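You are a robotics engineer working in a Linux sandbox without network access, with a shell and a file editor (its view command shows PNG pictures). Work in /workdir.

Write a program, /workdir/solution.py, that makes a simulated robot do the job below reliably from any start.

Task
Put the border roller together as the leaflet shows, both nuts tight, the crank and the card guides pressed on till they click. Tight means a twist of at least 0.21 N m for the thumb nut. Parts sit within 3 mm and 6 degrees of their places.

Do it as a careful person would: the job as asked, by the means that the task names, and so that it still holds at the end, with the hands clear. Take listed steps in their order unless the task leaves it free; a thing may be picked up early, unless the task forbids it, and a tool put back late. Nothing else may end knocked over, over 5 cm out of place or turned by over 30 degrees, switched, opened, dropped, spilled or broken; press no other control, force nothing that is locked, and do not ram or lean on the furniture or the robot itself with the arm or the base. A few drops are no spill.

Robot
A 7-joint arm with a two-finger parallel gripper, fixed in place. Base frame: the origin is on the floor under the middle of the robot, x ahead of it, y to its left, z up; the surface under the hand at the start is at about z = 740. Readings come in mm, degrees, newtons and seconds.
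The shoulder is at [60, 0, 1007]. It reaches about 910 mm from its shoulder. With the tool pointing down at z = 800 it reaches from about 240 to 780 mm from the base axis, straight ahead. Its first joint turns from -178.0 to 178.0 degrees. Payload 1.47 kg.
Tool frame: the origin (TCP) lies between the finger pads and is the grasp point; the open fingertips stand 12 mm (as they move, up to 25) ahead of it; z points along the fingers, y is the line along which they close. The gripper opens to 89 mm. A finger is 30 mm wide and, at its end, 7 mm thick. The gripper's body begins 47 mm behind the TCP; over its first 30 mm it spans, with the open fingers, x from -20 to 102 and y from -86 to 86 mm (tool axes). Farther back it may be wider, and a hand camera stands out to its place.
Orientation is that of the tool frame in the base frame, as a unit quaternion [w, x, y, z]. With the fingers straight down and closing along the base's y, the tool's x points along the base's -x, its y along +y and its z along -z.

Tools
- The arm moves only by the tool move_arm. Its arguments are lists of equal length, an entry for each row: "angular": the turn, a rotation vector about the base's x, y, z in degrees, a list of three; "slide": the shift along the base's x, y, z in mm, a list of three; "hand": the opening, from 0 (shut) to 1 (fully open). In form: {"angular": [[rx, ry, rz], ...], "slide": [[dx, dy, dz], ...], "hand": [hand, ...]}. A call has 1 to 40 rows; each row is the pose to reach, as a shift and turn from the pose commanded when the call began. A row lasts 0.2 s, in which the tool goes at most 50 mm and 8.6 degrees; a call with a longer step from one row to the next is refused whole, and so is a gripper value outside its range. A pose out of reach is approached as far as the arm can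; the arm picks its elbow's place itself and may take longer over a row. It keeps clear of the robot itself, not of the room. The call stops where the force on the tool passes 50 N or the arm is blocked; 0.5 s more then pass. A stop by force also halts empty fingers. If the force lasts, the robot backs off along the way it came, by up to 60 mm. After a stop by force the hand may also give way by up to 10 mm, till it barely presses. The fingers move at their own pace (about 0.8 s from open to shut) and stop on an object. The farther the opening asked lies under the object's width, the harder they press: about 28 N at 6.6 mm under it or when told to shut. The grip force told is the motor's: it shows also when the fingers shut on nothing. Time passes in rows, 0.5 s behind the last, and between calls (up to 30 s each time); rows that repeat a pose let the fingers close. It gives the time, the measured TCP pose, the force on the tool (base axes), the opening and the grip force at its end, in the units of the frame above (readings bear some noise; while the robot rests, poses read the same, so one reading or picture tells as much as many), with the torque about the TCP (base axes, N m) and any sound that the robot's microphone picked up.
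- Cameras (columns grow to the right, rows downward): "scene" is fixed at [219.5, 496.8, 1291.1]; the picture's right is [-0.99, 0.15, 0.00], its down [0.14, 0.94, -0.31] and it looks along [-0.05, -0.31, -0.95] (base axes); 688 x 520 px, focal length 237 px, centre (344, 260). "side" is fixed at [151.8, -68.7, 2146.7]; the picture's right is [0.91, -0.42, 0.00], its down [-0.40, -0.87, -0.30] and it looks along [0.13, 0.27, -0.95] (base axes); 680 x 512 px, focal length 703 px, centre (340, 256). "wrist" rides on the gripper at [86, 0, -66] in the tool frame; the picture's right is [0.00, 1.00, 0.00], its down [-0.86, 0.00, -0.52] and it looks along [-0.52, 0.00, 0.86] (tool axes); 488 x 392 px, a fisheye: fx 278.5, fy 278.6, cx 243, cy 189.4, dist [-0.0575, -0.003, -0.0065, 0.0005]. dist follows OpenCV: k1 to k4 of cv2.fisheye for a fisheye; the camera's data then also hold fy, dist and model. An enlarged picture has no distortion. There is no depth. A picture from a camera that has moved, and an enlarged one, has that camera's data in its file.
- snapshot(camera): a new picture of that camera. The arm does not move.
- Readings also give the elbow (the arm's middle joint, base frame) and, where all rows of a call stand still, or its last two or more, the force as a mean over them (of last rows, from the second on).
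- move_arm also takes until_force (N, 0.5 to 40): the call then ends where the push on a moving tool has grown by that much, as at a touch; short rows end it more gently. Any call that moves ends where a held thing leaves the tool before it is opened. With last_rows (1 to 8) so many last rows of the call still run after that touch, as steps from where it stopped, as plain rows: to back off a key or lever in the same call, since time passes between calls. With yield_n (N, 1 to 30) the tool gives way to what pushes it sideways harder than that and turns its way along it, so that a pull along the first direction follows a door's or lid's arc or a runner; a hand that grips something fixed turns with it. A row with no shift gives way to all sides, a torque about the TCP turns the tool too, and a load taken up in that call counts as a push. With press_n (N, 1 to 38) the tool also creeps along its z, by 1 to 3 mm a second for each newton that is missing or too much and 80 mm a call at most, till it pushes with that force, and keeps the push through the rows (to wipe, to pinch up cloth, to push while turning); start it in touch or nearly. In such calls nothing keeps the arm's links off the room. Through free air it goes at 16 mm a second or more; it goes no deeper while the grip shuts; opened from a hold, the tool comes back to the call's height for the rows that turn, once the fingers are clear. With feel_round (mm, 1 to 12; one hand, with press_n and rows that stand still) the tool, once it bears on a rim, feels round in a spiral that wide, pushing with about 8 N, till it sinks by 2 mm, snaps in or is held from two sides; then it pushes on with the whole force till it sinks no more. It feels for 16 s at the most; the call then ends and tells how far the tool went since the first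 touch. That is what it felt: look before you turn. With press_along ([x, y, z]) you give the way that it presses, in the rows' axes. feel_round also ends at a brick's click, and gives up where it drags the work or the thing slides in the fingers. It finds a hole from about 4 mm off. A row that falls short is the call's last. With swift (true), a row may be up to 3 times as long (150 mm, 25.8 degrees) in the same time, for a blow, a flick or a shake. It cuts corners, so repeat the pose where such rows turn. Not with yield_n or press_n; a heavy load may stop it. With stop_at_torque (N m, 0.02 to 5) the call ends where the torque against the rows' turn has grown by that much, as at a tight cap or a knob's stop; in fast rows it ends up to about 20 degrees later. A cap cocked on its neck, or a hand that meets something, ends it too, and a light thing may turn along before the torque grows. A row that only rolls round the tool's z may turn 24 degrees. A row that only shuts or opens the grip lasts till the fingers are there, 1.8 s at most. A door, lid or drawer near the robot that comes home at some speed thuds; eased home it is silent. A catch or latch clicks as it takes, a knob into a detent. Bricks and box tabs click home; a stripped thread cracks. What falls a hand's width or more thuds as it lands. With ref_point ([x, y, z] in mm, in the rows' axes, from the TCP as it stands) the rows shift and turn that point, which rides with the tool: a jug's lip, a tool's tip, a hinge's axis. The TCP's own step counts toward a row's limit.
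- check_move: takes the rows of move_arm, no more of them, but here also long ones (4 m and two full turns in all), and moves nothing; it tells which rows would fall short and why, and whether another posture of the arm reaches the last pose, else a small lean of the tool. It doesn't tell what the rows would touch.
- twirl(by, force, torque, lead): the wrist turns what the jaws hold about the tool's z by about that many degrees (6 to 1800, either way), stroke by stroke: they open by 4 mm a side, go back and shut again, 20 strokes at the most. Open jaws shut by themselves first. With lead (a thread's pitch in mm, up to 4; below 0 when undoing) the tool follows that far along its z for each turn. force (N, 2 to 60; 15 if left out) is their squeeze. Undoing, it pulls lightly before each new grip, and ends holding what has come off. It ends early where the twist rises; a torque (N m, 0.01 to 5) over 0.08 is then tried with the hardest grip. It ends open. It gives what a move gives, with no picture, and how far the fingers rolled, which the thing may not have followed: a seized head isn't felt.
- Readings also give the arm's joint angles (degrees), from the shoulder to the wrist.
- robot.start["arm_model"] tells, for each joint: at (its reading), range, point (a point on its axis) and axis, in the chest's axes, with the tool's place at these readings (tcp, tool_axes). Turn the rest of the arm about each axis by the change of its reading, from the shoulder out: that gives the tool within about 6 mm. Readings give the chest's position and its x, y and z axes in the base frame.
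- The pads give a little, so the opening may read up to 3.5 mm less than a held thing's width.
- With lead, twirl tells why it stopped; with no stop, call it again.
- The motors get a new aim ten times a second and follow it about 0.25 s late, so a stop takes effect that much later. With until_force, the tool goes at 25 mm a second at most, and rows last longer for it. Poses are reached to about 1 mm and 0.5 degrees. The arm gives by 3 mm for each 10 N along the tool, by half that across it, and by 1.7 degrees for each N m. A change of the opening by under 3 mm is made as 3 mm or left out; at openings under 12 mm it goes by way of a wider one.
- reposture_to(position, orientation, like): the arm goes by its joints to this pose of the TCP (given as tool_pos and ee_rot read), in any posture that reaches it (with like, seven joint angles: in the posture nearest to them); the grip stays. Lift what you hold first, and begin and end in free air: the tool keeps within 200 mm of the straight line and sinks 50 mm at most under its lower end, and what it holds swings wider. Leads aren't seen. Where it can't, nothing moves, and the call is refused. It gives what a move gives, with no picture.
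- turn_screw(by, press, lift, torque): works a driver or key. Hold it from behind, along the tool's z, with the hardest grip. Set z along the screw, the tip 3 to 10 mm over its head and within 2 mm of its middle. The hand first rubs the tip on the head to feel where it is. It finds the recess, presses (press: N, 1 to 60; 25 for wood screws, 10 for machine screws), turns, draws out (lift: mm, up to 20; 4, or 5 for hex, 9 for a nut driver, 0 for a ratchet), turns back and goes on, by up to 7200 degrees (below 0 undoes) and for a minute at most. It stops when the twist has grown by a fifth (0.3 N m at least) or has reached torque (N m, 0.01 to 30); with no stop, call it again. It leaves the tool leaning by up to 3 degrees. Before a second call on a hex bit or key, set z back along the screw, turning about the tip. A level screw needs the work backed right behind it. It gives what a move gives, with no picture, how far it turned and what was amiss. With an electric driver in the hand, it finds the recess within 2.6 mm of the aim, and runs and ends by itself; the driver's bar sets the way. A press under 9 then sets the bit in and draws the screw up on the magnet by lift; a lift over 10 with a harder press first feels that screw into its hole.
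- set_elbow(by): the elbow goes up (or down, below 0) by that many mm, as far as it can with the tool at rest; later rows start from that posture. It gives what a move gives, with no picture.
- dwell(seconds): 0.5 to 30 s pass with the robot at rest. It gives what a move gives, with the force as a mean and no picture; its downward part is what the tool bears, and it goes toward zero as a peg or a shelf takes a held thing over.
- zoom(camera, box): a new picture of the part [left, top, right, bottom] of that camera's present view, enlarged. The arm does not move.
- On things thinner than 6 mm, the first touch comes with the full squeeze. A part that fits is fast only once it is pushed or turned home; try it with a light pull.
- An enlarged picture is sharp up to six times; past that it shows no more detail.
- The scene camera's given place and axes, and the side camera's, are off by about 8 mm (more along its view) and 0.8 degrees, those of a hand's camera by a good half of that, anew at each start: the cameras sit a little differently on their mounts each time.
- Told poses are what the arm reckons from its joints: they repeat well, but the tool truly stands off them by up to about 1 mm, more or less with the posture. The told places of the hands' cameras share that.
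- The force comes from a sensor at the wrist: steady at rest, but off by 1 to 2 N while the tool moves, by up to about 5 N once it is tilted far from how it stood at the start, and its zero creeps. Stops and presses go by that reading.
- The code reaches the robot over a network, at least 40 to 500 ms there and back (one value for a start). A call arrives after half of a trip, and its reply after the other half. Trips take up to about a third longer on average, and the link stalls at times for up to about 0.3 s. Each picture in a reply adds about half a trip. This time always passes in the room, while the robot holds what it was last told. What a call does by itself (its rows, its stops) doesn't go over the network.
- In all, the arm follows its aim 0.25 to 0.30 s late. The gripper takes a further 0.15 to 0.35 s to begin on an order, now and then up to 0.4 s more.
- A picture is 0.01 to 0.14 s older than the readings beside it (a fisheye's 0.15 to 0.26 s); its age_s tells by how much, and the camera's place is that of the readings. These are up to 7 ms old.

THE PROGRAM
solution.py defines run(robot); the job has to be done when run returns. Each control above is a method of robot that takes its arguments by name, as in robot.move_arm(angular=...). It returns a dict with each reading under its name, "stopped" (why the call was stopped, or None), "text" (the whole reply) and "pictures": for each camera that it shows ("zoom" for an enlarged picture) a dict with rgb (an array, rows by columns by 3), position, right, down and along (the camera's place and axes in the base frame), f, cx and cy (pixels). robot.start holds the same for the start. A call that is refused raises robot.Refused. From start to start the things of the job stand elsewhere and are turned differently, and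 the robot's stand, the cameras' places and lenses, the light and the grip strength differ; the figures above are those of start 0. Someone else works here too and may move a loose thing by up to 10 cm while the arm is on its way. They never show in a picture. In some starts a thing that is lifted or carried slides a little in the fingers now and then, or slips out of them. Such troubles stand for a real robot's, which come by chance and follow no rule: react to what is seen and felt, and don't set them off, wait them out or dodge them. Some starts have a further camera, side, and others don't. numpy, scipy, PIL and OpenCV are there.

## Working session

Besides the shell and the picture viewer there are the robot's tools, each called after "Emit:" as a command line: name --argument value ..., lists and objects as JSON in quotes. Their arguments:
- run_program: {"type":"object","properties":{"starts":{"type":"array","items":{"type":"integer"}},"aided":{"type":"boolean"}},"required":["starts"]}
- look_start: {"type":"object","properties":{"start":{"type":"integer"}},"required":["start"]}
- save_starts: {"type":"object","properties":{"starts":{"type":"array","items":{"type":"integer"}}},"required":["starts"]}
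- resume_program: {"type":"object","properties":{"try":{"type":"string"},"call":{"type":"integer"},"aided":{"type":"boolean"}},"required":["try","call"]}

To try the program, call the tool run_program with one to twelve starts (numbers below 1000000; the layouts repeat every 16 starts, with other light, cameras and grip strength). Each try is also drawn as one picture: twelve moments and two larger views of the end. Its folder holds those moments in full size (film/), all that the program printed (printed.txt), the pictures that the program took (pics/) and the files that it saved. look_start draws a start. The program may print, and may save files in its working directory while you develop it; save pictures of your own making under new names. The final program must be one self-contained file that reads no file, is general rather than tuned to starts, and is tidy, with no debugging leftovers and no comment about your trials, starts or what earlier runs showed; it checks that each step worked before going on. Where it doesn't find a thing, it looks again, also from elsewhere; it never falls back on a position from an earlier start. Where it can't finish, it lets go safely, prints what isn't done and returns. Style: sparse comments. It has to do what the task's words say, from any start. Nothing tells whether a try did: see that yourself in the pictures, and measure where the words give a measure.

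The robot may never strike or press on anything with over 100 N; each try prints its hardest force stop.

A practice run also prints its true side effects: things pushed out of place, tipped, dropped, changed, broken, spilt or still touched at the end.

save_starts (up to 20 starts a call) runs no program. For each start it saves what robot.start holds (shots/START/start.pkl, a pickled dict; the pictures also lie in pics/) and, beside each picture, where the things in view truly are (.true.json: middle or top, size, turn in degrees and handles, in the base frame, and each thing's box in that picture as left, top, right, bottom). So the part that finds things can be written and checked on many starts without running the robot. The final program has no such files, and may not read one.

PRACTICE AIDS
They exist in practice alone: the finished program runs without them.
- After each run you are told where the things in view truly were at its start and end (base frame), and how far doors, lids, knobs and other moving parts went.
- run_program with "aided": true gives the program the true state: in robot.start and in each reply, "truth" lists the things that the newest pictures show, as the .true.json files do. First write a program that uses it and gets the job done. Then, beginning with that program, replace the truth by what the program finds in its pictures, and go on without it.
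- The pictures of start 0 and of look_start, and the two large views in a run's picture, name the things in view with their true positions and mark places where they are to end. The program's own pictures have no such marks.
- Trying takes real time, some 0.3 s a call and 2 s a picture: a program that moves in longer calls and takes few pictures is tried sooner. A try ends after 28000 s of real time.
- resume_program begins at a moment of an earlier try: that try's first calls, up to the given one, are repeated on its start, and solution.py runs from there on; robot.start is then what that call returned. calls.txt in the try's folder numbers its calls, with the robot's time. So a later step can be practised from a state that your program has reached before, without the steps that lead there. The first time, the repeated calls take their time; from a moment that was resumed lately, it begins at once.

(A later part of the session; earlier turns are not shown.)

Emit:
run_program --starts '[0]' --aided true

```text
start 0: the program ran to its end; ended at 3 s after 8 calls; force stops 0; side effects: none; picture: runs/003_start0/film.png
truly, at the start (base frame, mm): roller base middle [359.0, 303.0, 798.0], turned 52.0 degrees; bearing block middle [354.0, 506.0, 759.0], turned -23.0 degrees; bearing block middle [87.0, 451.0, 759.0], turned 80.0 degrees; bearing block middle [59.0, 399.0, 759.0], turned -124.0 degrees; bearing block middle [27.0, 495.0, 759.0], turned -95.0 degrees; pressure pad middle [178.0, 303.0, 750.0], turned 30.0 degrees; pressure pad middle [563.0, -14.0, 750.0], turned -49.0 degrees; plain roller middle [497.0, 129.0, 766.0], turned 45.0 degrees; dotted roller middle [546.0, 166.0, 766.0], turned 45.0 degrees; feed table middle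 [255.0, 418.0, 766.0], turned 140.0 degrees; exit table middle [112.0, 562.0, 766.0], turned 89.0 degrees; top bridge middle [243.0, 648.0, 752.0], turned 54.0 degrees; card guide middle [154.0, 358.0, 753.0], turned 138.0 degrees; card guide middle [486.0, 332.0, 753.0], turned -136.0 degrees; thumb nut middle [463.0, -35.0, 755.0], turned 153.0 degrees; thumb nut middle [480.0, 32.0, 755.0], turned 71.0 degrees
truly, at the end (base frame, mm): roller base middle [359.0, 303.0, 798.0], turned 52.0 degrees; bearing block middle [354.0, 506.0, 759.0], turned -23.0 degrees; bearing block middle [87.0, 451.0, 759.0], turned 80.0 degrees; bearing block middle [59.0, 399.0, 759.0], turned -124.0 degrees; bearing block middle [27.0, 495.0, 759.0], turned -95.0 degrees; pressure pad middle [178.0, 303.0, 750.0], turned 30.0 degrees; pressure pad middle [563.0, -14.0, 750.0], turned -49.0 degrees; plain roller middle [497.0, 129.0, 766.0], turned 45.0 degrees; dotted roller middle [546.0, 166.0, 766.0], turned 45.0 degrees; feed table middle [255.0, 418.0, 766.0], turned 140.0 degrees; exit table middle [112.0, 562.0, 766.0], turned 89.0 degrees; top bridge middle [243.0, 648.0, 752.0], turned 54.0 degrees; card guide middle [154.0, 358.0, 753.0], turned 138.0 degrees; card guide middle [486.0, 332.0, 753.0], turned -136.0 degrees; thumb nut middle [463.0, -35.0, 755.0], turned 153.0 degrees; thumb nut middle [480.0, 32.0, 755.0], turned 71.0 degrees
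752.0], 'size': [130.0, 50.0, 12.0], 'yaw': 54.0, 'tilt': 0, 'foot_top_z': [746.0, 758.0]}, {'name': 'card guide', 'centre': [154.0, 358.0, 753.0], 'size': [14.0, 14.0, 22.0], 'yaw': 138.0, 'tilt': 90, 'foot_top_z': [746.0, 760.0]}, {'name': 'card guide', 'centre': [486.0, 332.0, 753.0], 'size': [14.0, 14.0, 22.0], 'yaw': -136.0, 'tilt': 90, 'foot_top_z': [746.0, 760.0]}, {'name': 'thumb nut', 'centre': [463.0, -35.0, 755.0], 'size': [30.0, 30.0, 18.0], 'yaw': 153.0, 'tilt': 0, 'foot_top_z': [746.0, 764.0]}, {'name': 'thumb nut', 'centre': [480.0, 32.0, 755.0], 'size': [30.0, 30.0, 18.0], 'yaw': 71.0, 'tilt': 0, 'foot_top_z': [746.0, 764.0]}]
leaf_a {'position': array([ 151.8,  -68.7, 2146.7]), 'right': array([ 0.9082, -0.4186,  0.    ]), 'down': array([-0.3991, -0.8659, -0.3016]), 'along': array([ 0.1263,  0.2739, -0.9534]), 'f': 3985.7, 'cx': 226.7, 'cy': 1281.7, 'age_s': 0.059, 'rgb': (512, 680, 3)}
leaf_b {'position': array([ 151.8,  -68.7, 2146.7]), 'right': array([ 0.9082, -0.4186,  0.    ]), 'down': array([-0.3991, -0.8659, -0.3016]), 'along': array([ 0.1263,  0.2739, -0.9534]), 'f': 3985.7, 'cx': -368.3, 'cy': 1111.7, 'age_s': 0.099, 'rgb': (512, 680, 3)}
leaf_c {'position': array([ 151.8,  -68.7, 2146.7]), 'right': array([ 0.9082, -0.4186,  0.    ]), 'down': array([-0.3991, -0.8659, -0.3016]), 'along': array([ 0.1263,  0.2739, -0.9534]), 'f': 3985.7, 'cx': 255.0, 'cy': 885.0, 'age_s': 0.073, 'rgb': (512, 680, 3)}
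leaf_d {'position': array([ 151.8,  -68.7, 2146.7]), 'right': array([ 0.9082, -0.4186,  0.    ]), 'down': array([-0.3991, -0.8659, -0.3016]), 'along': array([ 0.1263,  0.2739, -0.9534]), 'f': 3985.7, 'cx': -283.3, 'cy': 771.7, 'age_s': 0.037, 'rgb': (512, 680, 3)}
base {'position': array([ 151.8,  -68.7, 2146.7]), 'right': array([ 0.9082, -0.4186,  0.    ]), 'down': array([-0.3991, -0.8659, -0.3016]), 'along': array([ 0.1263,  0.2739, -0.9534]), 'f': 3601.2, 'cx': 237.6, 'cy': 235.5, 'age_s': 0.078, 'rgb': (512, 680, 3)}
rollers {'position': array([ 151.8,  -68.7, 2146.7]), 'right': array([ 0.9082, -0.4186,  0.    ]), 'down': array([-0.3991, -0.8659, -0.3016]), 'along': array([ 0.1263,  0.2739, -0.9534]), 'f': 3131.5, 'cx': -261.0, 'cy': 160.3, 'age_s': 0.042, 'rgb': (512, 680, 3)}
wood {'position': array([ 151.8,  -68.7, 2146.7]), 'right': array([ 0.9082, -0.4186,  0.    ]), 'down': array([-0.3991, -0.8659, -0.3016]), 'along': array([ 0.1263,  0.2739, -0.9534]), 'f': 5144.5, 'cx': 10.9, 'cy': 629.0, 'age_s': 0.082, 'rgb': (512, 680, 3)}
```

```bash
cd /workdir; ls -R runs/003_start0 | head -60; cat runs/003_start0/calls.txt; cd runs/003_start0; head -c 1500 printed.txt
```

```text
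runs/003_start0:
base.png
calls.txt
film
film.png
leaf_a.png
leaf_all.png
leaf_b.png
leaf_c.png
leaf_d.png
pics
printed.txt
rollers.png
solution.py
wood.png

runs/003_start0/film:
00_0s.png
01_0s.png
02_0s.png
03_0s.png
04_0s.png
05_0s.png
06_3s.png
07_3s.png
08_3s.png
09_3s.png
10_3s.png
11_3s.png

runs/003_start0/pics:
000_scene.json
000_scene.png
000_side.json
000_side.png
000_wrist.json
000_wrist.png
001_zoom.json
001_zoom.png
002_zoom.json
002_zoom.png
003_zoom.json
003_zoom.png
004_zoom.json
004_zoom.png
005_zoom.json
005_zoom.png
006_zoom.json
006_zoom.png
007_zoom.json
007_zoom.png
008_zoom.json
008_zoom.png
1 0.2 s zoom
2 0.6 s zoom
3 1.0 s zoom
4 1.5 s zoom
5 1.9 s zoom
6 2.3 s zoom
7 2.8 s zoom
8 3.2 s zoom
leaf_all {'position': array([ 151.8,  -68.7, 2146.7]), 'right': array([ 0.9082, -0.4186,  0.    ]), 'down': array([-0.3991, -0.8659, -0.3016]), 'along': array([ 0.1263,  0.2739, -0.9534]), 'f': 1800.6, 'cx': 148.0, 'cy': 617.0, 'age_s': 0.039, 'rgb': (512, 680, 3)}
2.56 times; it has an f, cx and cy of its own
[{'name': 'roller base', 'centre': [359.0, 303.0, 798.0], 'size': [140.0, 176.0, 105.0], 'yaw': 52.0, 'tilt': 0, 'foot_top_z': [746.0, 851.0]}, {'name': 'bearing block', 'centre': [354.0, 506.0, 759.0], 'size': [16.0, 50.0, 27.0], 'yaw': -23.0, 'tilt': 0, 'foot_top_z': [746.0, 773.0]}, {'name': 'bearing block', 'centre': [87.0, 451.0, 759.0], 'size': [16.0, 50.0, 27.0], 'yaw': 80.0, 'tilt': 0, 'foot_top_z': [746.0, 773.0]}, {'name': 'bearing block', 'centre': [59.0, 399.0, 759.0], 'size': [16.0, 50.0, 27.0], 'yaw': -124.0, 'tilt': 0, 'foot_top_z': [746.0, 773.0]}, {'name': 'bearing block', 'centre': [27.0, 495.0, 759.0], 'size': [16.0, 50.0, 27.0], 'yaw': -95.0, 'tilt': 0, 'foot_top_z': [746.0, 773.0]}, {'name': 'pressure pad', 'centre': [178.0, 303.0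, 750.0], 'size': [16.0, 50.0, 8.0], 'yaw': 30.0, 'tilt': 0, 'foot_top_z': [746.0, 754.0]}, {'name': 'pressure pad', 'centre': [563.0, -14.0, 750.0], 'size': [16.0, 50.0, 8.0], 'yaw': -49.0, 'tilt': 0, 'foot_top_z': [746.0, 754.0]}, {'name': 'plain roller', 'centre': [497.0, 129.0, 766.0], 'size': [26.0, 26.0, 128.0], 'yaw': 45.0, 'tilt': 90, 'foot_top_z': [751.0, 781.0]}, {'name': 'dotted roller', 'centre': [546.0, 166.0, 
```

View /workdir/runs/003_start0/film.png

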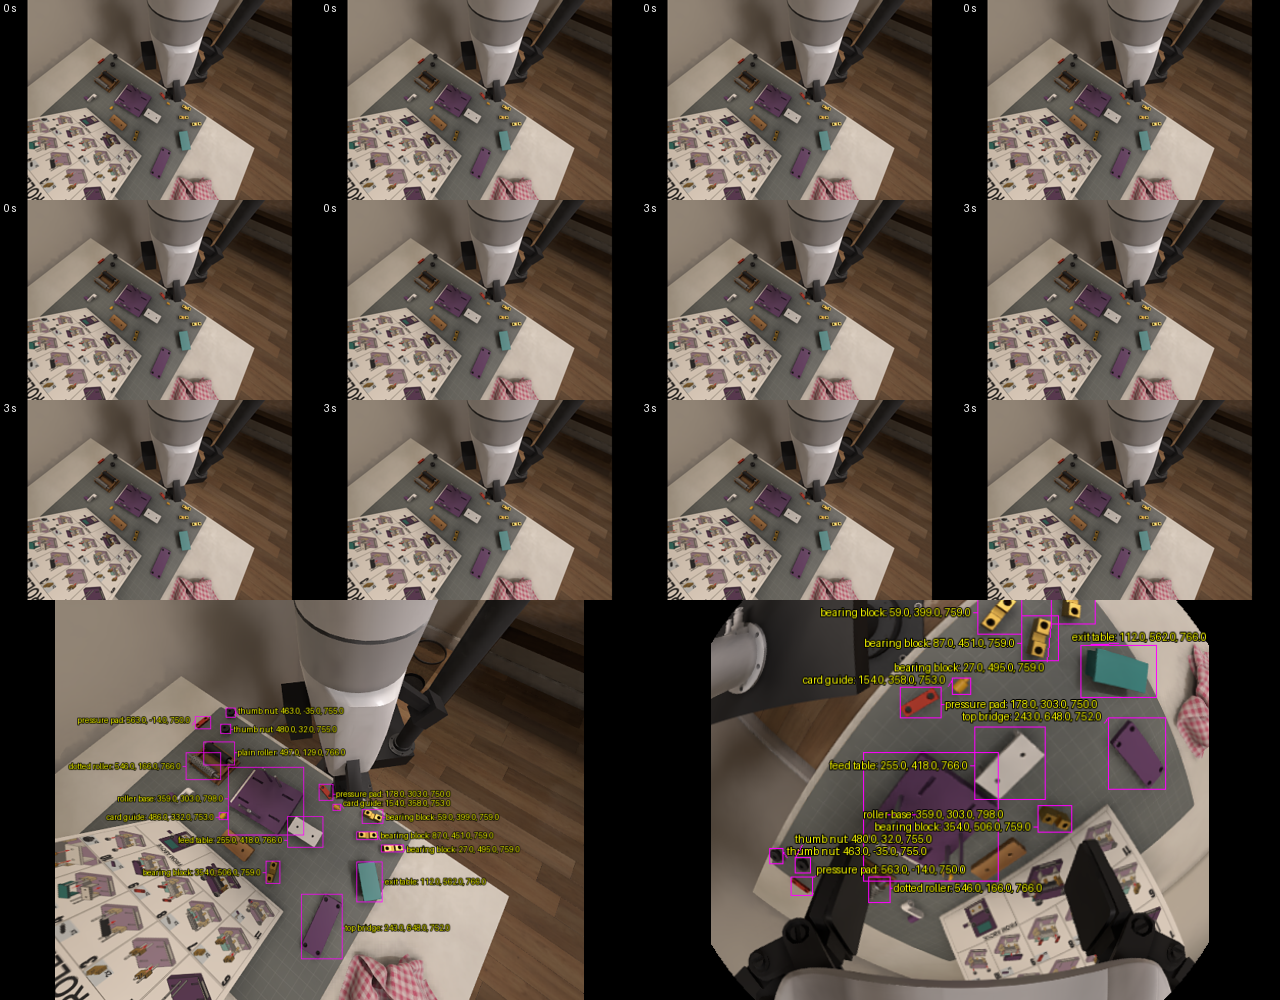

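```bash
cd /workdir/runs/003_start0; python3 -c "
import cv2,numpy as np
r=lambda n:cv2.imread(n+'.png')
cv2.imwrite('/tmp/l.png',np.vstack([np.hstack([r('leaf_a'),r('leaf_b')]),np.hstack([r('leaf_c'),r('leaf_d')])]))
cv2.imwrite('/tmp/p.png',np.vstack([np.hstack([r('base'),r('rollers')]),np.hstack([r('wood'),r('leaf_all')])]))
"
```

```text
(no output)
```

View /tmp/l.png

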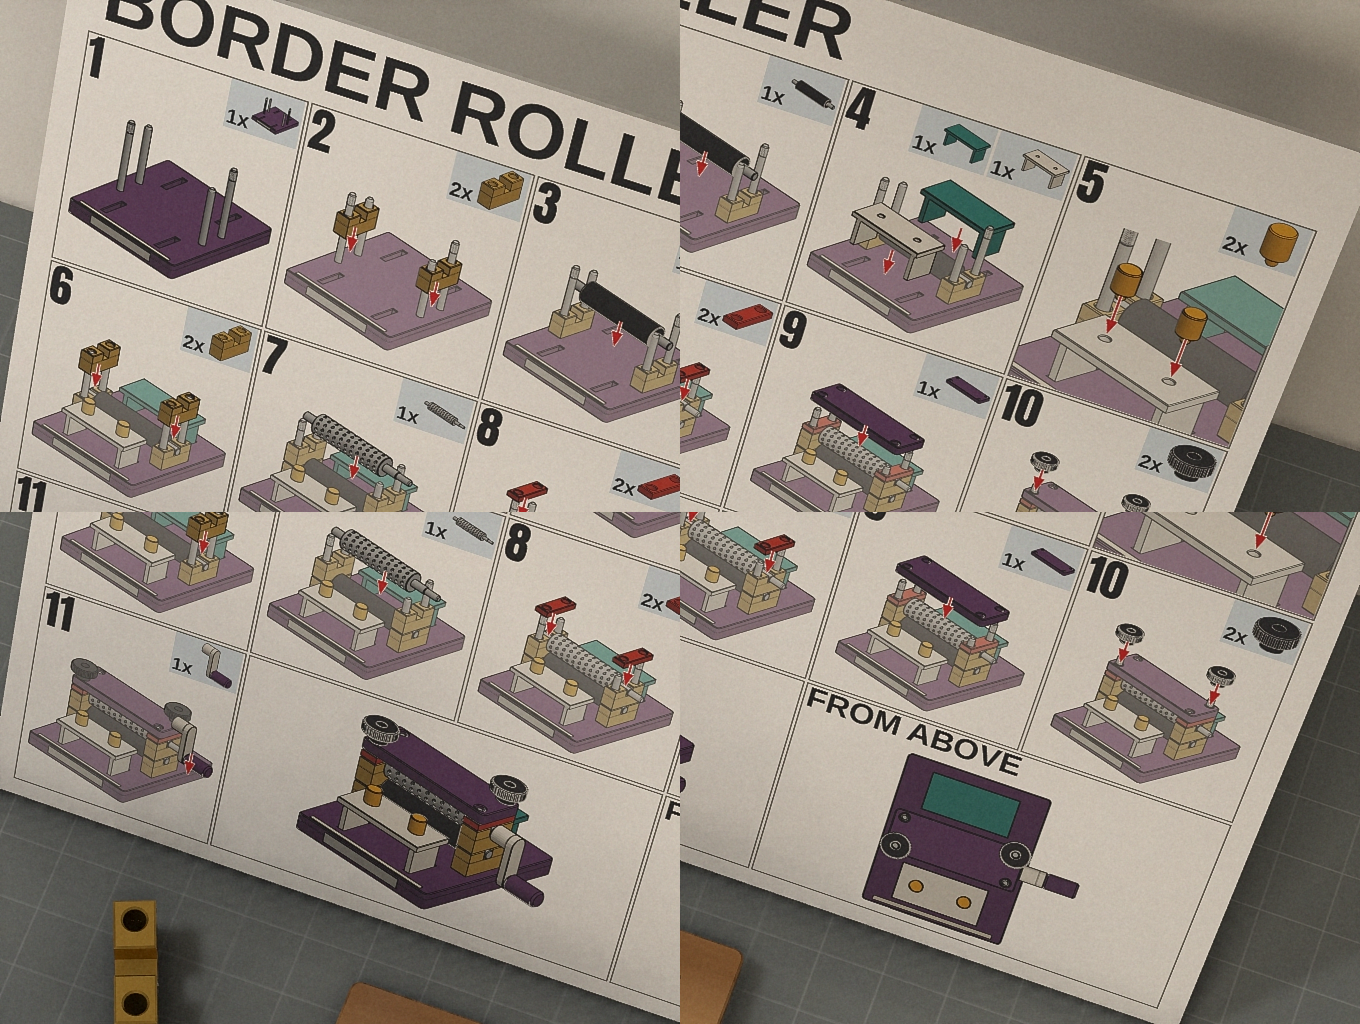

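View /tmp/p.png

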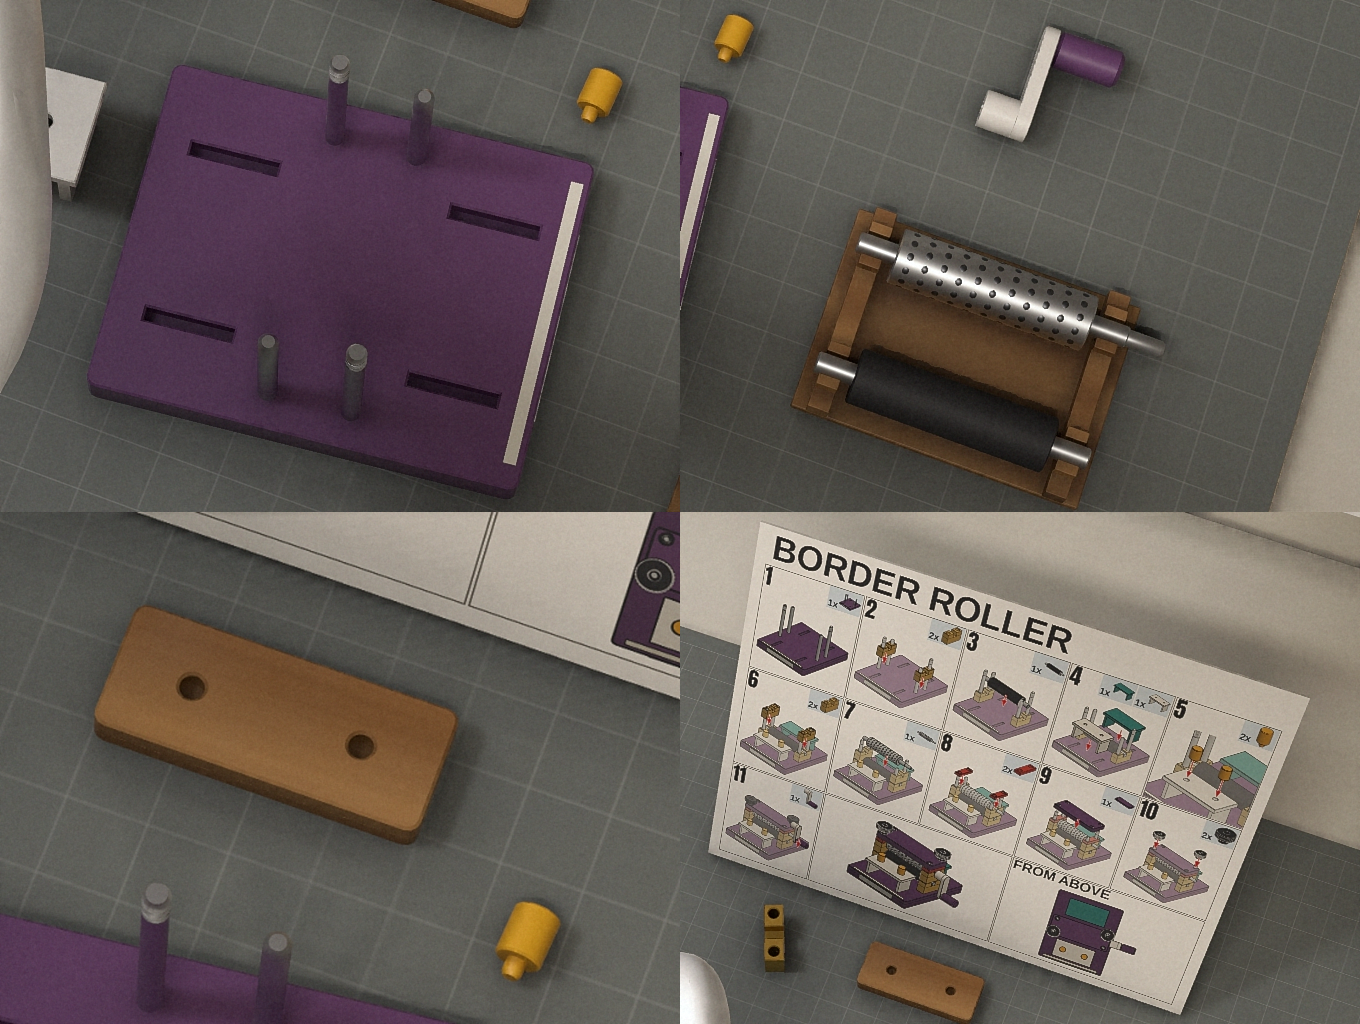

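```bash
mkdir -p /workdir/dev; cd /workdir; cat > dev/lib0.py <<'E'
import cv2, numpy as np, pickle, time
from scipy.spatial.transform import Rotation as Rot
def quatR(q): return Rot.from_quat([q[1],q[2],q[3],q[0]]).as_matrix()
def Rz(a): return Rot.from_euler('z',a,degrees=True).as_matrix()
def Ry(a): return Rot.from_euler('y',a,degrees=True).as_matrix()
def Rx(a): return Rot.from_euler('x',a,degrees=True).as_matrix()
DOWN=np.diag([-1.,1,-1])
CAMP=np.array([86,0,-66.]); 
class A:
    def __init__(s,robot):
        s.r=robot; s.last=robot.start; s.hand=min(1,robot.start['width']/88.7); s.shots={}
    @property
    def p(s): return np.array(s.last['tool_pos'],float)
    @property
    def R(s): return quatR(s.last['ee_rot'])
    def go(s,p,R=None,hand=None,step=45,astep=8,hold=1,**kw):
        R=s.R if R is None else R
        if hand is not None: s.hand=hand
        d=np.array(p,float)-s.p; w=Rot.from_matrix(R@s.R.T).as_rotvec(degrees=True)
        n=int(max(1,np.ceil(np.linalg.norm(d)/step),np.ceil(np.linalg.norm(w)/astep)))
        ts=list(np.arange(1,n+1)/n)+[1]*hold
        s.last=s.r.move_arm(angular=[(w*t).tolist() for t in ts],slide=[(d*t).tolist() for t in ts],hand=[s.hand]*len(ts),**kw)
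        return s.last
    def snap(s,name,cam='wrist'):
        r=s.r.snapshot(camera=cam); p=dict(r['pictures'][cam]); p['tp']=s.p;p['tR']=s.R
        s.shots[name]=p; cv2.imwrite(name+'.png',p['rgb'][...,::-1]); return p
    def zoom(s,name,box,cam='wrist'):
        r=s.r.zoom(camera=cam,box=[float(b) for b in box]); p=dict(r['pictures']['zoom']); p['tp']=s.p;p['tR']=s.R
        s.shots[name]=p; cv2.imwrite(name+'.png',p['rgb'][...,::-1]); return p
    def look(s,pt,dist,yaw,elev=59.):
        # optical axis through pt, elev degrees below the horizontal
        R=Rz(yaw)@Ry(elev-58.85)@DOWN
        al=R@np.array([-0.5173,0,0.8558])
        p=np.array(pt)-al*dist-R@CAMP
        return p,R
    def save(s): pickle.dump(s.shots,open('shots.pkl','wb'))
E
cat > solution.py <<'E'
import sys; sys.path.insert(0,'/workdir/dev')
from lib0 import *
def run(robot):
    a=A(robot)
    t=time.time()
    r=a.go(a.p+[0,0,-10]); print(r['text'], list(r), list(r.get('pictures',{})), time.time()-t)
    def see(name,pt,dist,yaw,elev,half):
        p,R=a.look(pt,dist,yaw,elev)
        t=time.time()
        r=a.go(p,R); print(name,np.round(p-a.p,1),r['stopped'],r['joint angles'],time.time()-t)
        t=time.time()
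        q=a.zoom(name,[243-half,189.4-half*.8,243+half,189.4+half*.8]); print(time.time()-t,{k:(v if k!='rgb' else v.shape) for k,v in q.items() if k not in('tp','tR')})
    see('base0',[359,303,790],260,40,59,110)
    a.snap('w0')
    see('base1',[359,303,790],260,40,85,110)
    see('crank',[590,265,755],200,20,80,60)
    see('shaft',[595,105,766],180,0,70,41)
    see('nut',[480,32,755],170,0,59,41)
    see('pad',[563,-14,750],170,0,59,50)
    see('guide',[486,332,753],190,30,70,41)
    see('feed',[255,418,766],200,60,50,80)
    see('block',[354,506,759],180,60,59,50)
    see('bridge',[243,648,752],190,70,70,100)
    see('exit',[112,562,766],200,80,50,80)
    a.save()
E
```

```text
(no output)
```

Emit:
run_program --starts '[0]'

```text
start 0: the program ran to its end; ended at 31 s after 24 calls; force stops 0; side effects: none; picture: runs/004_start0/film.png
truly, at the start (base frame, mm): roller base middle [359.0, 303.0, 798.0], turned 52.0 degrees; bearing block middle [354.0, 506.0, 759.0], turned -23.0 degrees; bearing block middle [87.0, 451.0, 759.0], turned 80.0 degrees; bearing block middle [59.0, 399.0, 759.0], turned -124.0 degrees; bearing block middle [27.0, 495.0, 759.0], turned -95.0 degrees; pressure pad middle [178.0, 303.0, 750.0], turned 30.0 degrees; pressure pad middle [563.0, -14.0, 750.0], turned -49.0 degrees; plain roller middle [497.0, 129.0, 766.0], turned 45.0 degrees; dotted roller middle [546.0, 166.0, 766.0], turned 45.0 degrees; feed table middle [255.0, 418.0, 766.0], turned 140.0 degrees; exit table middle [112.0, 562.0, 766.0], turned 89.0 degrees; top bridge middle [243.0, 648.0, 752.0], turned 54.0 degrees; card guide middle [154.0, 358.0, 753.0], turned 138.0 degrees; card guide middle [486.0, 332.0, 753.0], turned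 -136.0 degrees; thumb nut middle [463.0, -35.0, 755.0], turned 153.0 degrees; thumb nut middle [480.0, 32.0, 755.0], turned 71.0 degrees
truly, at the end (base frame, mm): roller base middle [359.0, 303.0, 798.0], turned 52.0 degrees; bearing block middle [354.0, 506.0, 759.0], turned -23.0 degrees; bearing block middle [87.0, 451.0, 759.0], turned 80.0 degrees; bearing block middle [59.0, 399.0, 759.0], turned -124.0 degrees; bearing block middle [27.0, 495.0, 759.0], turned -95.0 degrees; pressure pad middle [178.0, 303.0, 750.0], turned 30.0 degrees; pressure pad middle [563.0, -14.0, 750.0], turned -49.0 degrees; plain roller middle [497.0, 129.0, 766.0], turned 45.0 degrees; dotted roller middle [546.0, 166.0, 766.0], turned 45.0 degrees; feed table middle [255.0, 418.0, 766.0], turned 140.0 degrees; exit table middle [112.0, 562.0, 766.0], turned 89.0 degrees; top bridge middle [243.0, 648.0, 752.0], turned 54.0 degrees; card guide middle [154.0, 358.0, 753.0], turned 138.0 degrees; card guide middle [486.0, 332.0, 753.0], turned -136.0 degrees; thumb nut middle [463.0, -35.0, 755.0], turned 153.0 degrees; thumb nut middle [480.0, 32.0, 755.0], turned 71.0 degrees
1342773
0.47602152824401855 {'position': array([392.5,  33.2, 900.1]), 'right': array([-3.e-04,  1.e+00,  5.e-04]), 'down': array([8.571e-01, 1.000e-04, 5.152e-01]), 'along': array([ 5.152e-01,  6.000e-04, -8.571e-01]), 'f': 1633.0, 'cx': 243.8, 'cy': 243.8, 'age_s': 0.225, 'rgb': (488, 488, 3)}
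pad [ 0.1 -0.1 -0. ] None [-21.0, 17.8, 20.2, 119.8, -8.7, 43.9, -175.3] 0.46044087409973145
0.47380781173706055 {'position': array([475.1, -12.6, 895.1]), 'right': array([-1.e-04,  1.e+00,  3.e-04]), 'down': array([ 0.8575, -0.    ,  0.5144]), 'along': array([ 5.144e-01,  3.000e-04, -8.575e-01]), 'f': 1332.1, 'cx': 243.8, 'cy': 243.8, 'age_s': 0.214, 'rgb': (488, 488, 3)}
guide [ 0.3 -0.6 -0.6] None [10.3, 34.6, 33.8, 93.5, -17.5, 69.1, -160.9] 0.6233627796173096
0.5629253387451172 {'position': array([429.2, 301. , 931.5]), 'right': array([-4.990e-01,  8.666e-01,  1.000e-04]), 'down': array([0.8144, 0.4689, 0.3419]), 'along': array([ 0.2962,  0.1707, -0.9398]), 'f': 1633.0, 'cx': 243.8, 'cy': 243.8, 'age_s': 0.218, 'rgb': (488, 488, 3)}
feed [-0.5  0.4  0.6] None [54.3, -4.5, 11.3, 142.5, 0.2, 33.4, -174.8] 0.7093300819396973
0.5083398818969727 {'position': array([192. , 306.8, 918.9]), 'right': array([-0.8687,  0.4954,  0.0011]), 'down': array([0.3822, 0.6688, 0.6377]), 'along': array([ 0.3152,  0.5543, -0.7703]), 'f': 804.5, 'cx': 243.8, 'cy': 243.8, 'age_s': 0.202, 'rgb': (488, 488, 3)}
block [ 0.1  0.  -0. ] None [49.5, 28.3, 12.1, 99.9, -7.3, 52.4, -175.2] 0.457211971282959
0.5677793025970459 {'position': array([306.9, 426.3, 912.4]), 'right': array([-8.651e-01,  5.017e-01, -5.000e-04]), 'down': array([0.4278, 0.7382, 0.5215]), 'along': array([ 0.2619,  0.4509, -0.8533]), 'f': 1332.1, 'cx': 243.8, 'cy': 243.8, 'age_s': 0.222, 'rgb': (488, 488, 3)}
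bridge [-5.  10.8  0.4] None [70.6, 70.7, 12.0, 24.2, -9.9, 96.1, -173.6] 0.5862472057342529
0.48053407669067383 {'position': array([226.2, 576.2, 929.2]), 'right': array([-0.9341,  0.3568,  0.0041]), 'down': array([0.3353, 0.8737, 0.3524]), 'along': array([ 0.1222,  0.3306, -0.9358]), 'f': 622.2, 'cx': 243.8, 'cy': 243.8, 'age_s': 0.205, 'rgb': (488, 488, 3)}
exit [-1.5  0.7 -0.2] None [57.6, 14.7, 28.5, 120.6, -13.2, 38.3, -165.5] 0.5663070678710938
0.5478925704956055 {'position': array([ 91.2, 435.6, 919. ]), 'right': array([-0.985 ,  0.1728, -0.0066]), 'down': array([0.1283, 0.7553, 0.6427]), 'along': array([ 0.116 ,  0.6322, -0.7662]), 'f': 804.5, 'cx': 243.8, 'cy': 243.8, 'age_s': 0.215, 'rgb': (488, 488, 3)}
```

```bash
cd /workdir/runs/004_start0; head -c 1100 printed.txt; cat > /workdir/dev/mont.py <<'E'
import cv2,numpy as np,sys,os
# mont.py cols size files...
c=int(sys.argv[1]); s=int(sys.argv[2]); ims=[]
for f in sys.argv[3:]:
    im=cv2.imread(f if f.endswith('.png') else f+'.png'); k=s/max(im.shape[:2]); im=cv2.resize(im,None,fx=k,fy=k,interpolation=cv2.INTER_AREA if k<1 else cv2.INTER_CUBIC)
    g=float(os.environ.get('G',1)); im=(255*(im/255.)**g).astype(np.uint8)
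    cv2.putText(im,os.path.basename(f)[:40],(3,14),0,.45,(0,255,255),1); ims.append(im)
H=max(i.shape[0] for i in ims);W=max(i.shape[1] for i in ims)
ims=[np.pad(i,((0,H-i.shape[0]),(0,W-i.shape[1]),(0,0))) for i in ims]
while len(ims)%c: ims.append(ims[0]*0)
cv2.imwrite('/tmp/m.png',np.vstack([np.hstack(ims[i:i+c]) for i in range(0,len(ims),c)]))
E
G=0.7 python3 /workdir/dev/mont.py 4 488 base0 base1 w0 crank shaft nut pad guide feed block bridge exit
```

```text
time: 1.1
tool_pos: [183.5, 357.7, 1027.5]
ee_rot: [0.0, 0.0, 1.0, 0.0]
contact_force: [0.1, 0.1, 0.5]
moment: [-0.01, 0.01, 0.0]
width: 88.7
grip_force: 0.0
joint angles: [70.1, -19.3, 0.8, 126.4, 0.2, 73.0, -109.3]
elbow: [42.9, -44.0, 1300.9]
joints allow a turn about the tool's z of: [300.0, -70.0]
chest position: [0.1, 0.1, 1006.8]
chest axes: [[1.0, 0.0, 0.0], [0.0, 1.0, 0.0], [0.0, 0.0, 1.0]] ['stopped', 'text', 'time', 'tool_pos', 'ee_rot', 'contact_force', 'moment', 'width', 'grip_force', 'joint angles', 'elbow', "joints allow a turn about the tool's z of", 'chest position', 'chest axes', 'pictures'] [] 0.2997748851776123
base0 [-0.2 -0.   0.2] None [66.4, -17.3, -19.2, 137.2, -6.4, 59.3, -168.7] 0.5117144584655762
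0.5980091094970703 {'position': array([ 256.3,  217.6, 1011.9]), 'right': array([-0.6437,  0.7653,  0.0023]), 'down': array([0.6557, 0.5499, 0.5172]), 'along': array([ 0.3946,  0.3345, -0.8558]), 'f': 554.1, 'cx': 243.8, 'cy': 243.8, 'age_s': 0.206, 'rgb': (488, 488, 3)}
base1 [0.4 0.2 0.1] None [38.4, 19.1, 6.8, 93.6, 0.0, 93.5, -174.5] 0.4708974361419678
0.56485
```

View /tmp/m.png

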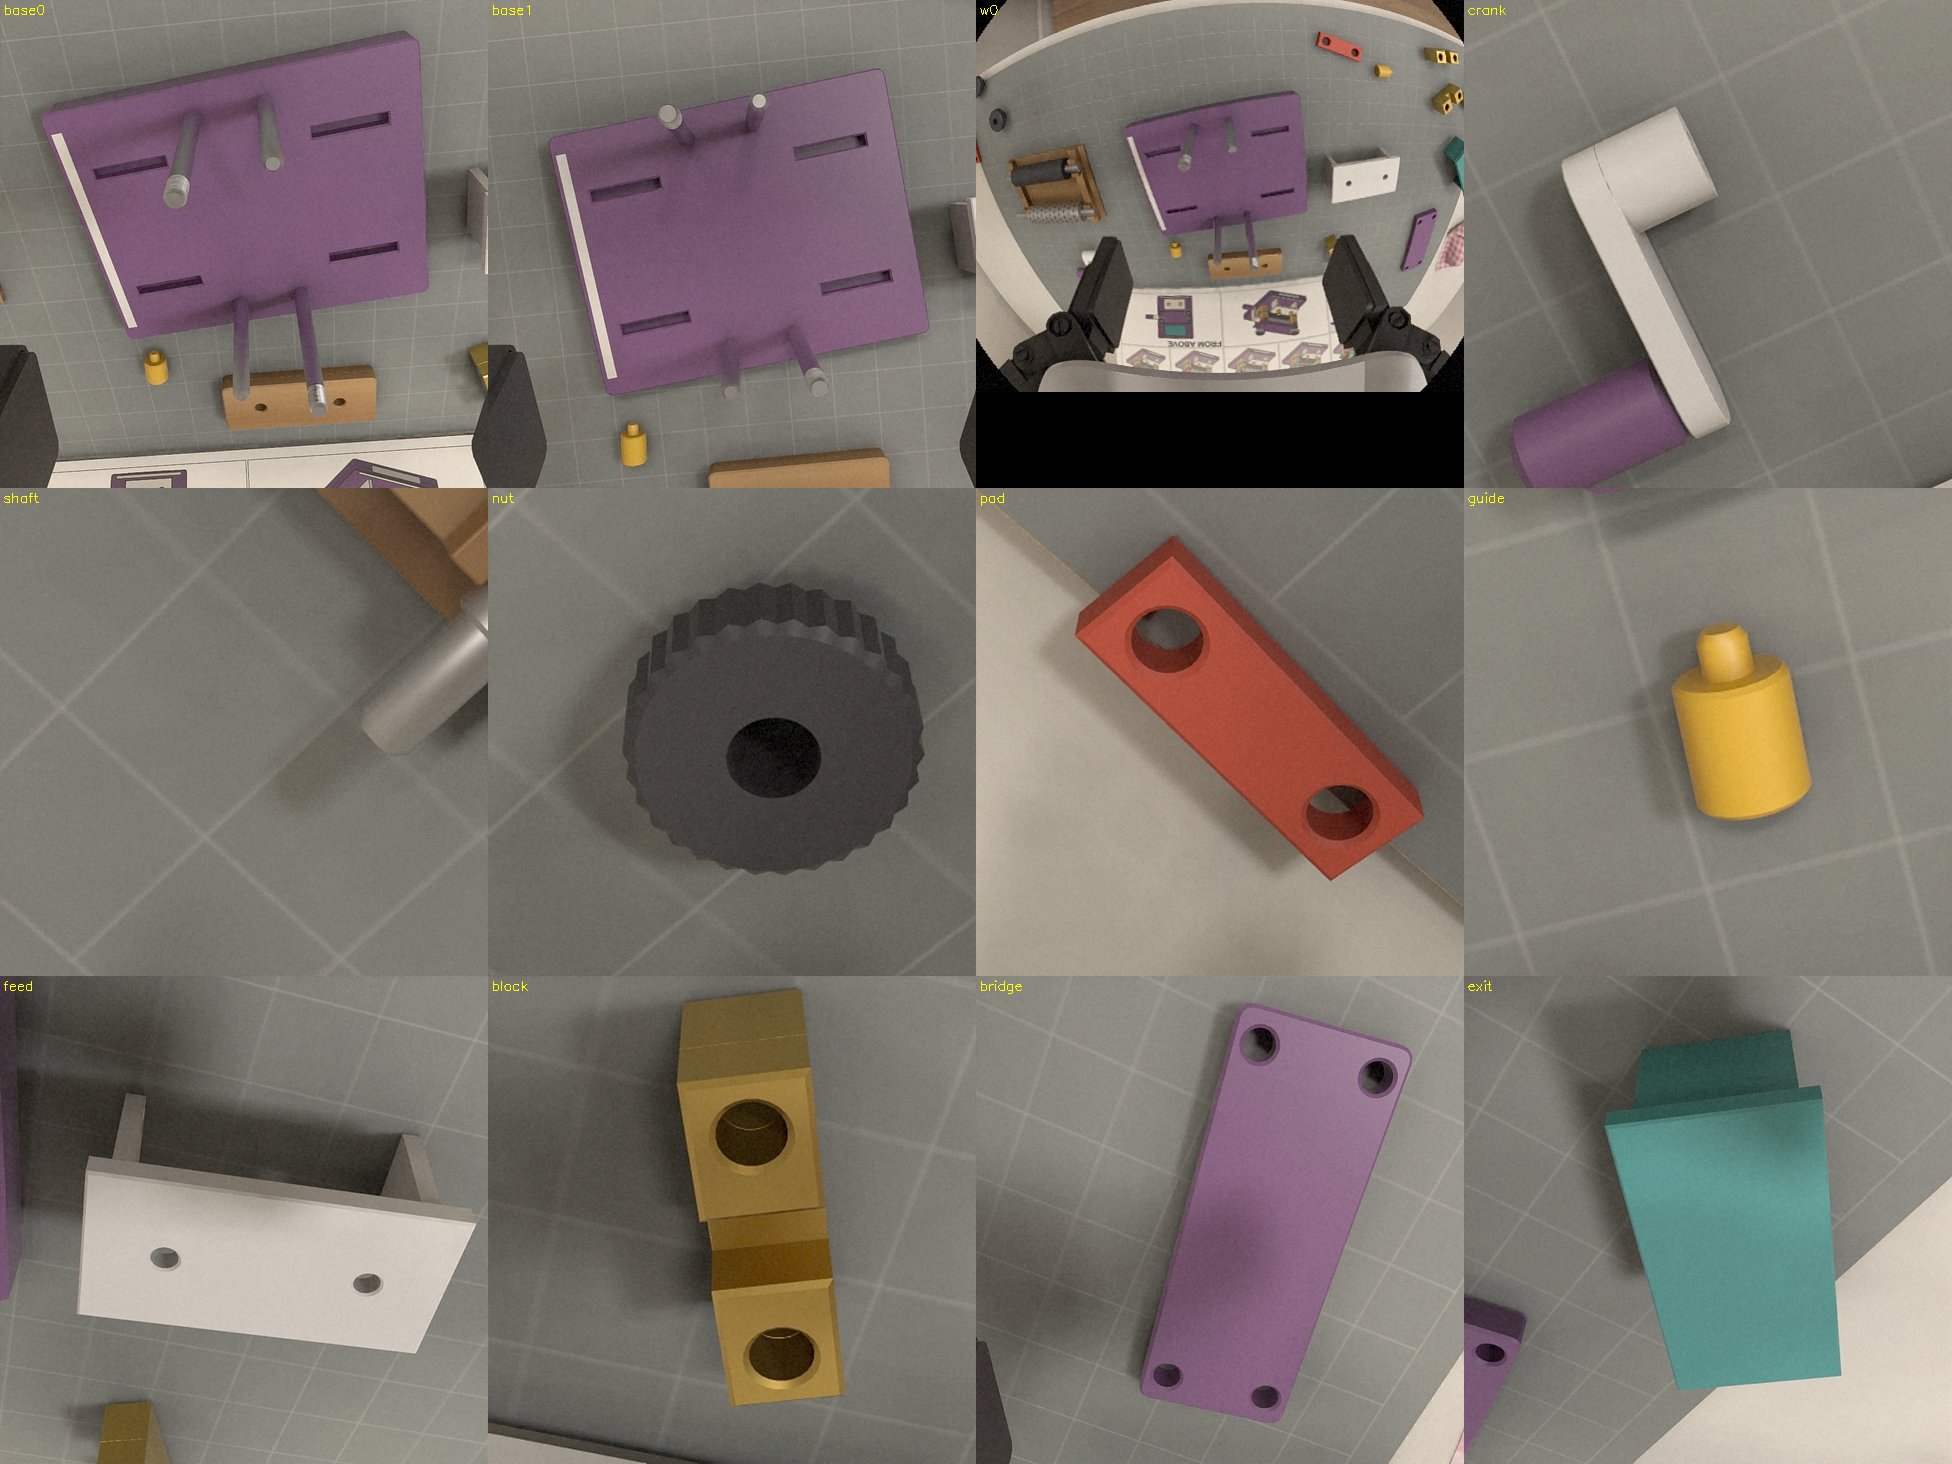

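```bash
cd /workdir; cat > solution.py <<'E'
import sys; sys.path.insert(0,'/workdir/dev')
from lib0 import *
def run(robot):
    a=A(robot)
    a.zoom('l11',[296,128,340,164],'side')
    a.zoom('lfin',[345,132,397,176],'side')
    a.zoom('ltop',[416,160,468,200],'side')
    a.zoom('l10',[452,138,496,172],'side')
    a.zoom('l9',[414,126,458,160],'side')
    def see(name,pt,dist,yaw,elev,half):
        p,R=a.look(pt,dist,yaw,elev)
        if np.linalg.norm(p-a.p)>60:
            a.go([*a.p[:2],max(a.p[2],930)]); a.go([*p[:2],max(p[2],930)],R)
        r=a.go(p,R); print(name,np.round(p-a.p,1),r['stopped'],r['joint angles'])
        q=a.zoom(name,[243-half,189.4-half,243+half,189.4+half])
    see('nut_s',[480,32,755],200,-10,18,40)
    see('shaft_s',[590,115,766],200,10,35,40)
    see('shaft_t',[546,166,766],220,10,80,100)
    see('crank_s',[590,275,755],260,-10,40,45)
    see('feed_s',[255,418,766],230,50,20,65)
    see('block_s',[87,451,759],200,75,20,45)
    see('posts',[359,303,810],260,60,25,80)
    a.snap('sc','scene')
    a.save()
E
```

```text
(no output)
```

Emit:
run_program --starts '[0]'

```text
start 0: the program ran to its end; ended at 43 s after 34 calls; force stops 0; side effects: none; picture: runs/005_start0/film.png
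truly, at the start (base frame, mm): roller base middle [359.0, 303.0, 798.0], turned 52.0 degrees; bearing block middle [354.0, 506.0, 759.0], turned -23.0 degrees; bearing block middle [87.0, 451.0, 759.0], turned 80.0 degrees; bearing block middle [59.0, 399.0, 759.0], turned -124.0 degrees; bearing block middle [27.0, 495.0, 759.0], turned -95.0 degrees; pressure pad middle [178.0, 303.0, 750.0], turned 30.0 degrees; pressure pad middle [563.0, -14.0, 750.0], turned -49.0 degrees; plain roller middle [497.0, 129.0, 766.0], turned 45.0 degrees; dotted roller middle [546.0, 166.0, 766.0], turned 45.0 degrees; feed table middle [255.0, 418.0, 766.0], turned 140.0 degrees; exit table middle [112.0, 562.0, 766.0], turned 89.0 degrees; top bridge middle [243.0, 648.0, 752.0], turned 54.0 degrees; card guide middle [154.0, 358.0, 753.0], turned 138.0 degrees; card guide middle [486.0, 332.0, 753.0], turned -136.0 degrees; thumb nut middle [463.0, -35.0, 755.0], turned 153.0 degrees; thumb nut middle [480.0, 32.0, 755.0], turned 71.0 degrees
truly, at the end (base frame, mm): roller base middle [359.0, 303.0, 798.0], turned 52.0 degrees; bearing block middle [354.0, 506.0, 759.0], turned -23.0 degrees; bearing block middle [87.0, 451.0, 759.0], turned 80.0 degrees; bearing block middle [59.0, 399.0, 759.0], turned -124.0 degrees; bearing block middle [27.0, 495.0, 759.0], turned -95.0 degrees; pressure pad middle [178.0, 303.0, 750.0], turned 30.0 degrees; pressure pad middle [563.0, -14.0, 750.0], turned -49.0 degrees; plain roller middle [497.0, 129.0, 766.0], turned 45.0 degrees; dotted roller middle [546.0, 166.0, 766.0], turned 45.0 degrees; feed table middle [255.0, 418.0, 766.0], turned 140.0 degrees; exit table middle [112.0, 562.0, 766.0], turned 89.0 degrees; top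 bridge middle [243.0, 648.0, 752.0], turned 54.0 degrees; card guide middle [154.0, 358.0, 753.0], turned 138.0 degrees; card guide middle [486.0, 332.0, 753.0], turned -136.0 degrees; thumb nut middle [463.0, -35.0, 755.0], turned 153.0 degrees; thumb nut middle [480.0, 32.0, 755.0], turned 71.0 degrees
nut_s [-0.8  0.2 -0.2] None [27.8, -16.5, -24.0, 165.3, -126.6, 18.0, -45.3]
shaft_s [ 0.1 -0.1  0.3] None [38.2, 2.8, -25.6, 145.1, -2.2, 8.4, -174.8]
shaft_t [-0.8  0.3 -0.3] None [20.3, 33.9, -4.1, 81.0, 4.7, 86.4, -174.7]
crank_s [0.  0.6 0.6] None [38.4, 8.4, -0.9, 125.0, -23.8, 35.8, -114.7]
feed_s [-0.2 -0.7  0. ] None [77.6, -17.9, -13.6, 163.3, -108.2, 12.7, -62.6]
block_s [-0.5  1.  -0.1] None [91.6, -9.3, -7.7, 156.6, -129.9, 8.8, -43.4]
posts [-0.  -0.4 -0.3] None [74.1, -81.2, -61.4, 174.9, -67.8, 50.3, -167.9]
```

```bash
cd /workdir/runs/005_start0; cat printed.txt; G=0.7 python3 /workdir/dev/mont.py 4 488 l11 lfin ltop l10 l9 nut_s shaft_s shaft_t crank_s feed_s block_s posts
```

```text
nut_s [-0.8  0.2 -0.2] None [27.8, -16.5, -24.0, 165.3, -126.6, 18.0, -45.3]
shaft_s [ 0.1 -0.1  0.3] None [38.2, 2.8, -25.6, 145.1, -2.2, 8.4, -174.8]
shaft_t [-0.8  0.3 -0.3] None [20.3, 33.9, -4.1, 81.0, 4.7, 86.4, -174.7]
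crank_s [0.  0.6 0.6] None [38.4, 8.4, -0.9, 125.0, -23.8, 35.8, -114.7]
feed_s [-0.2 -0.7  0. ] None [77.6, -17.9, -13.6, 163.3, -108.2, 12.7, -62.6]
block_s [-0.5  1.  -0.1] None [91.6, -9.3, -7.7, 156.6, -129.9, 8.8, -43.4]
posts [-0.  -0.4 -0.3] None [74.1, -81.2, -61.4, 174.9, -67.8, 50.3, -167.9]
```

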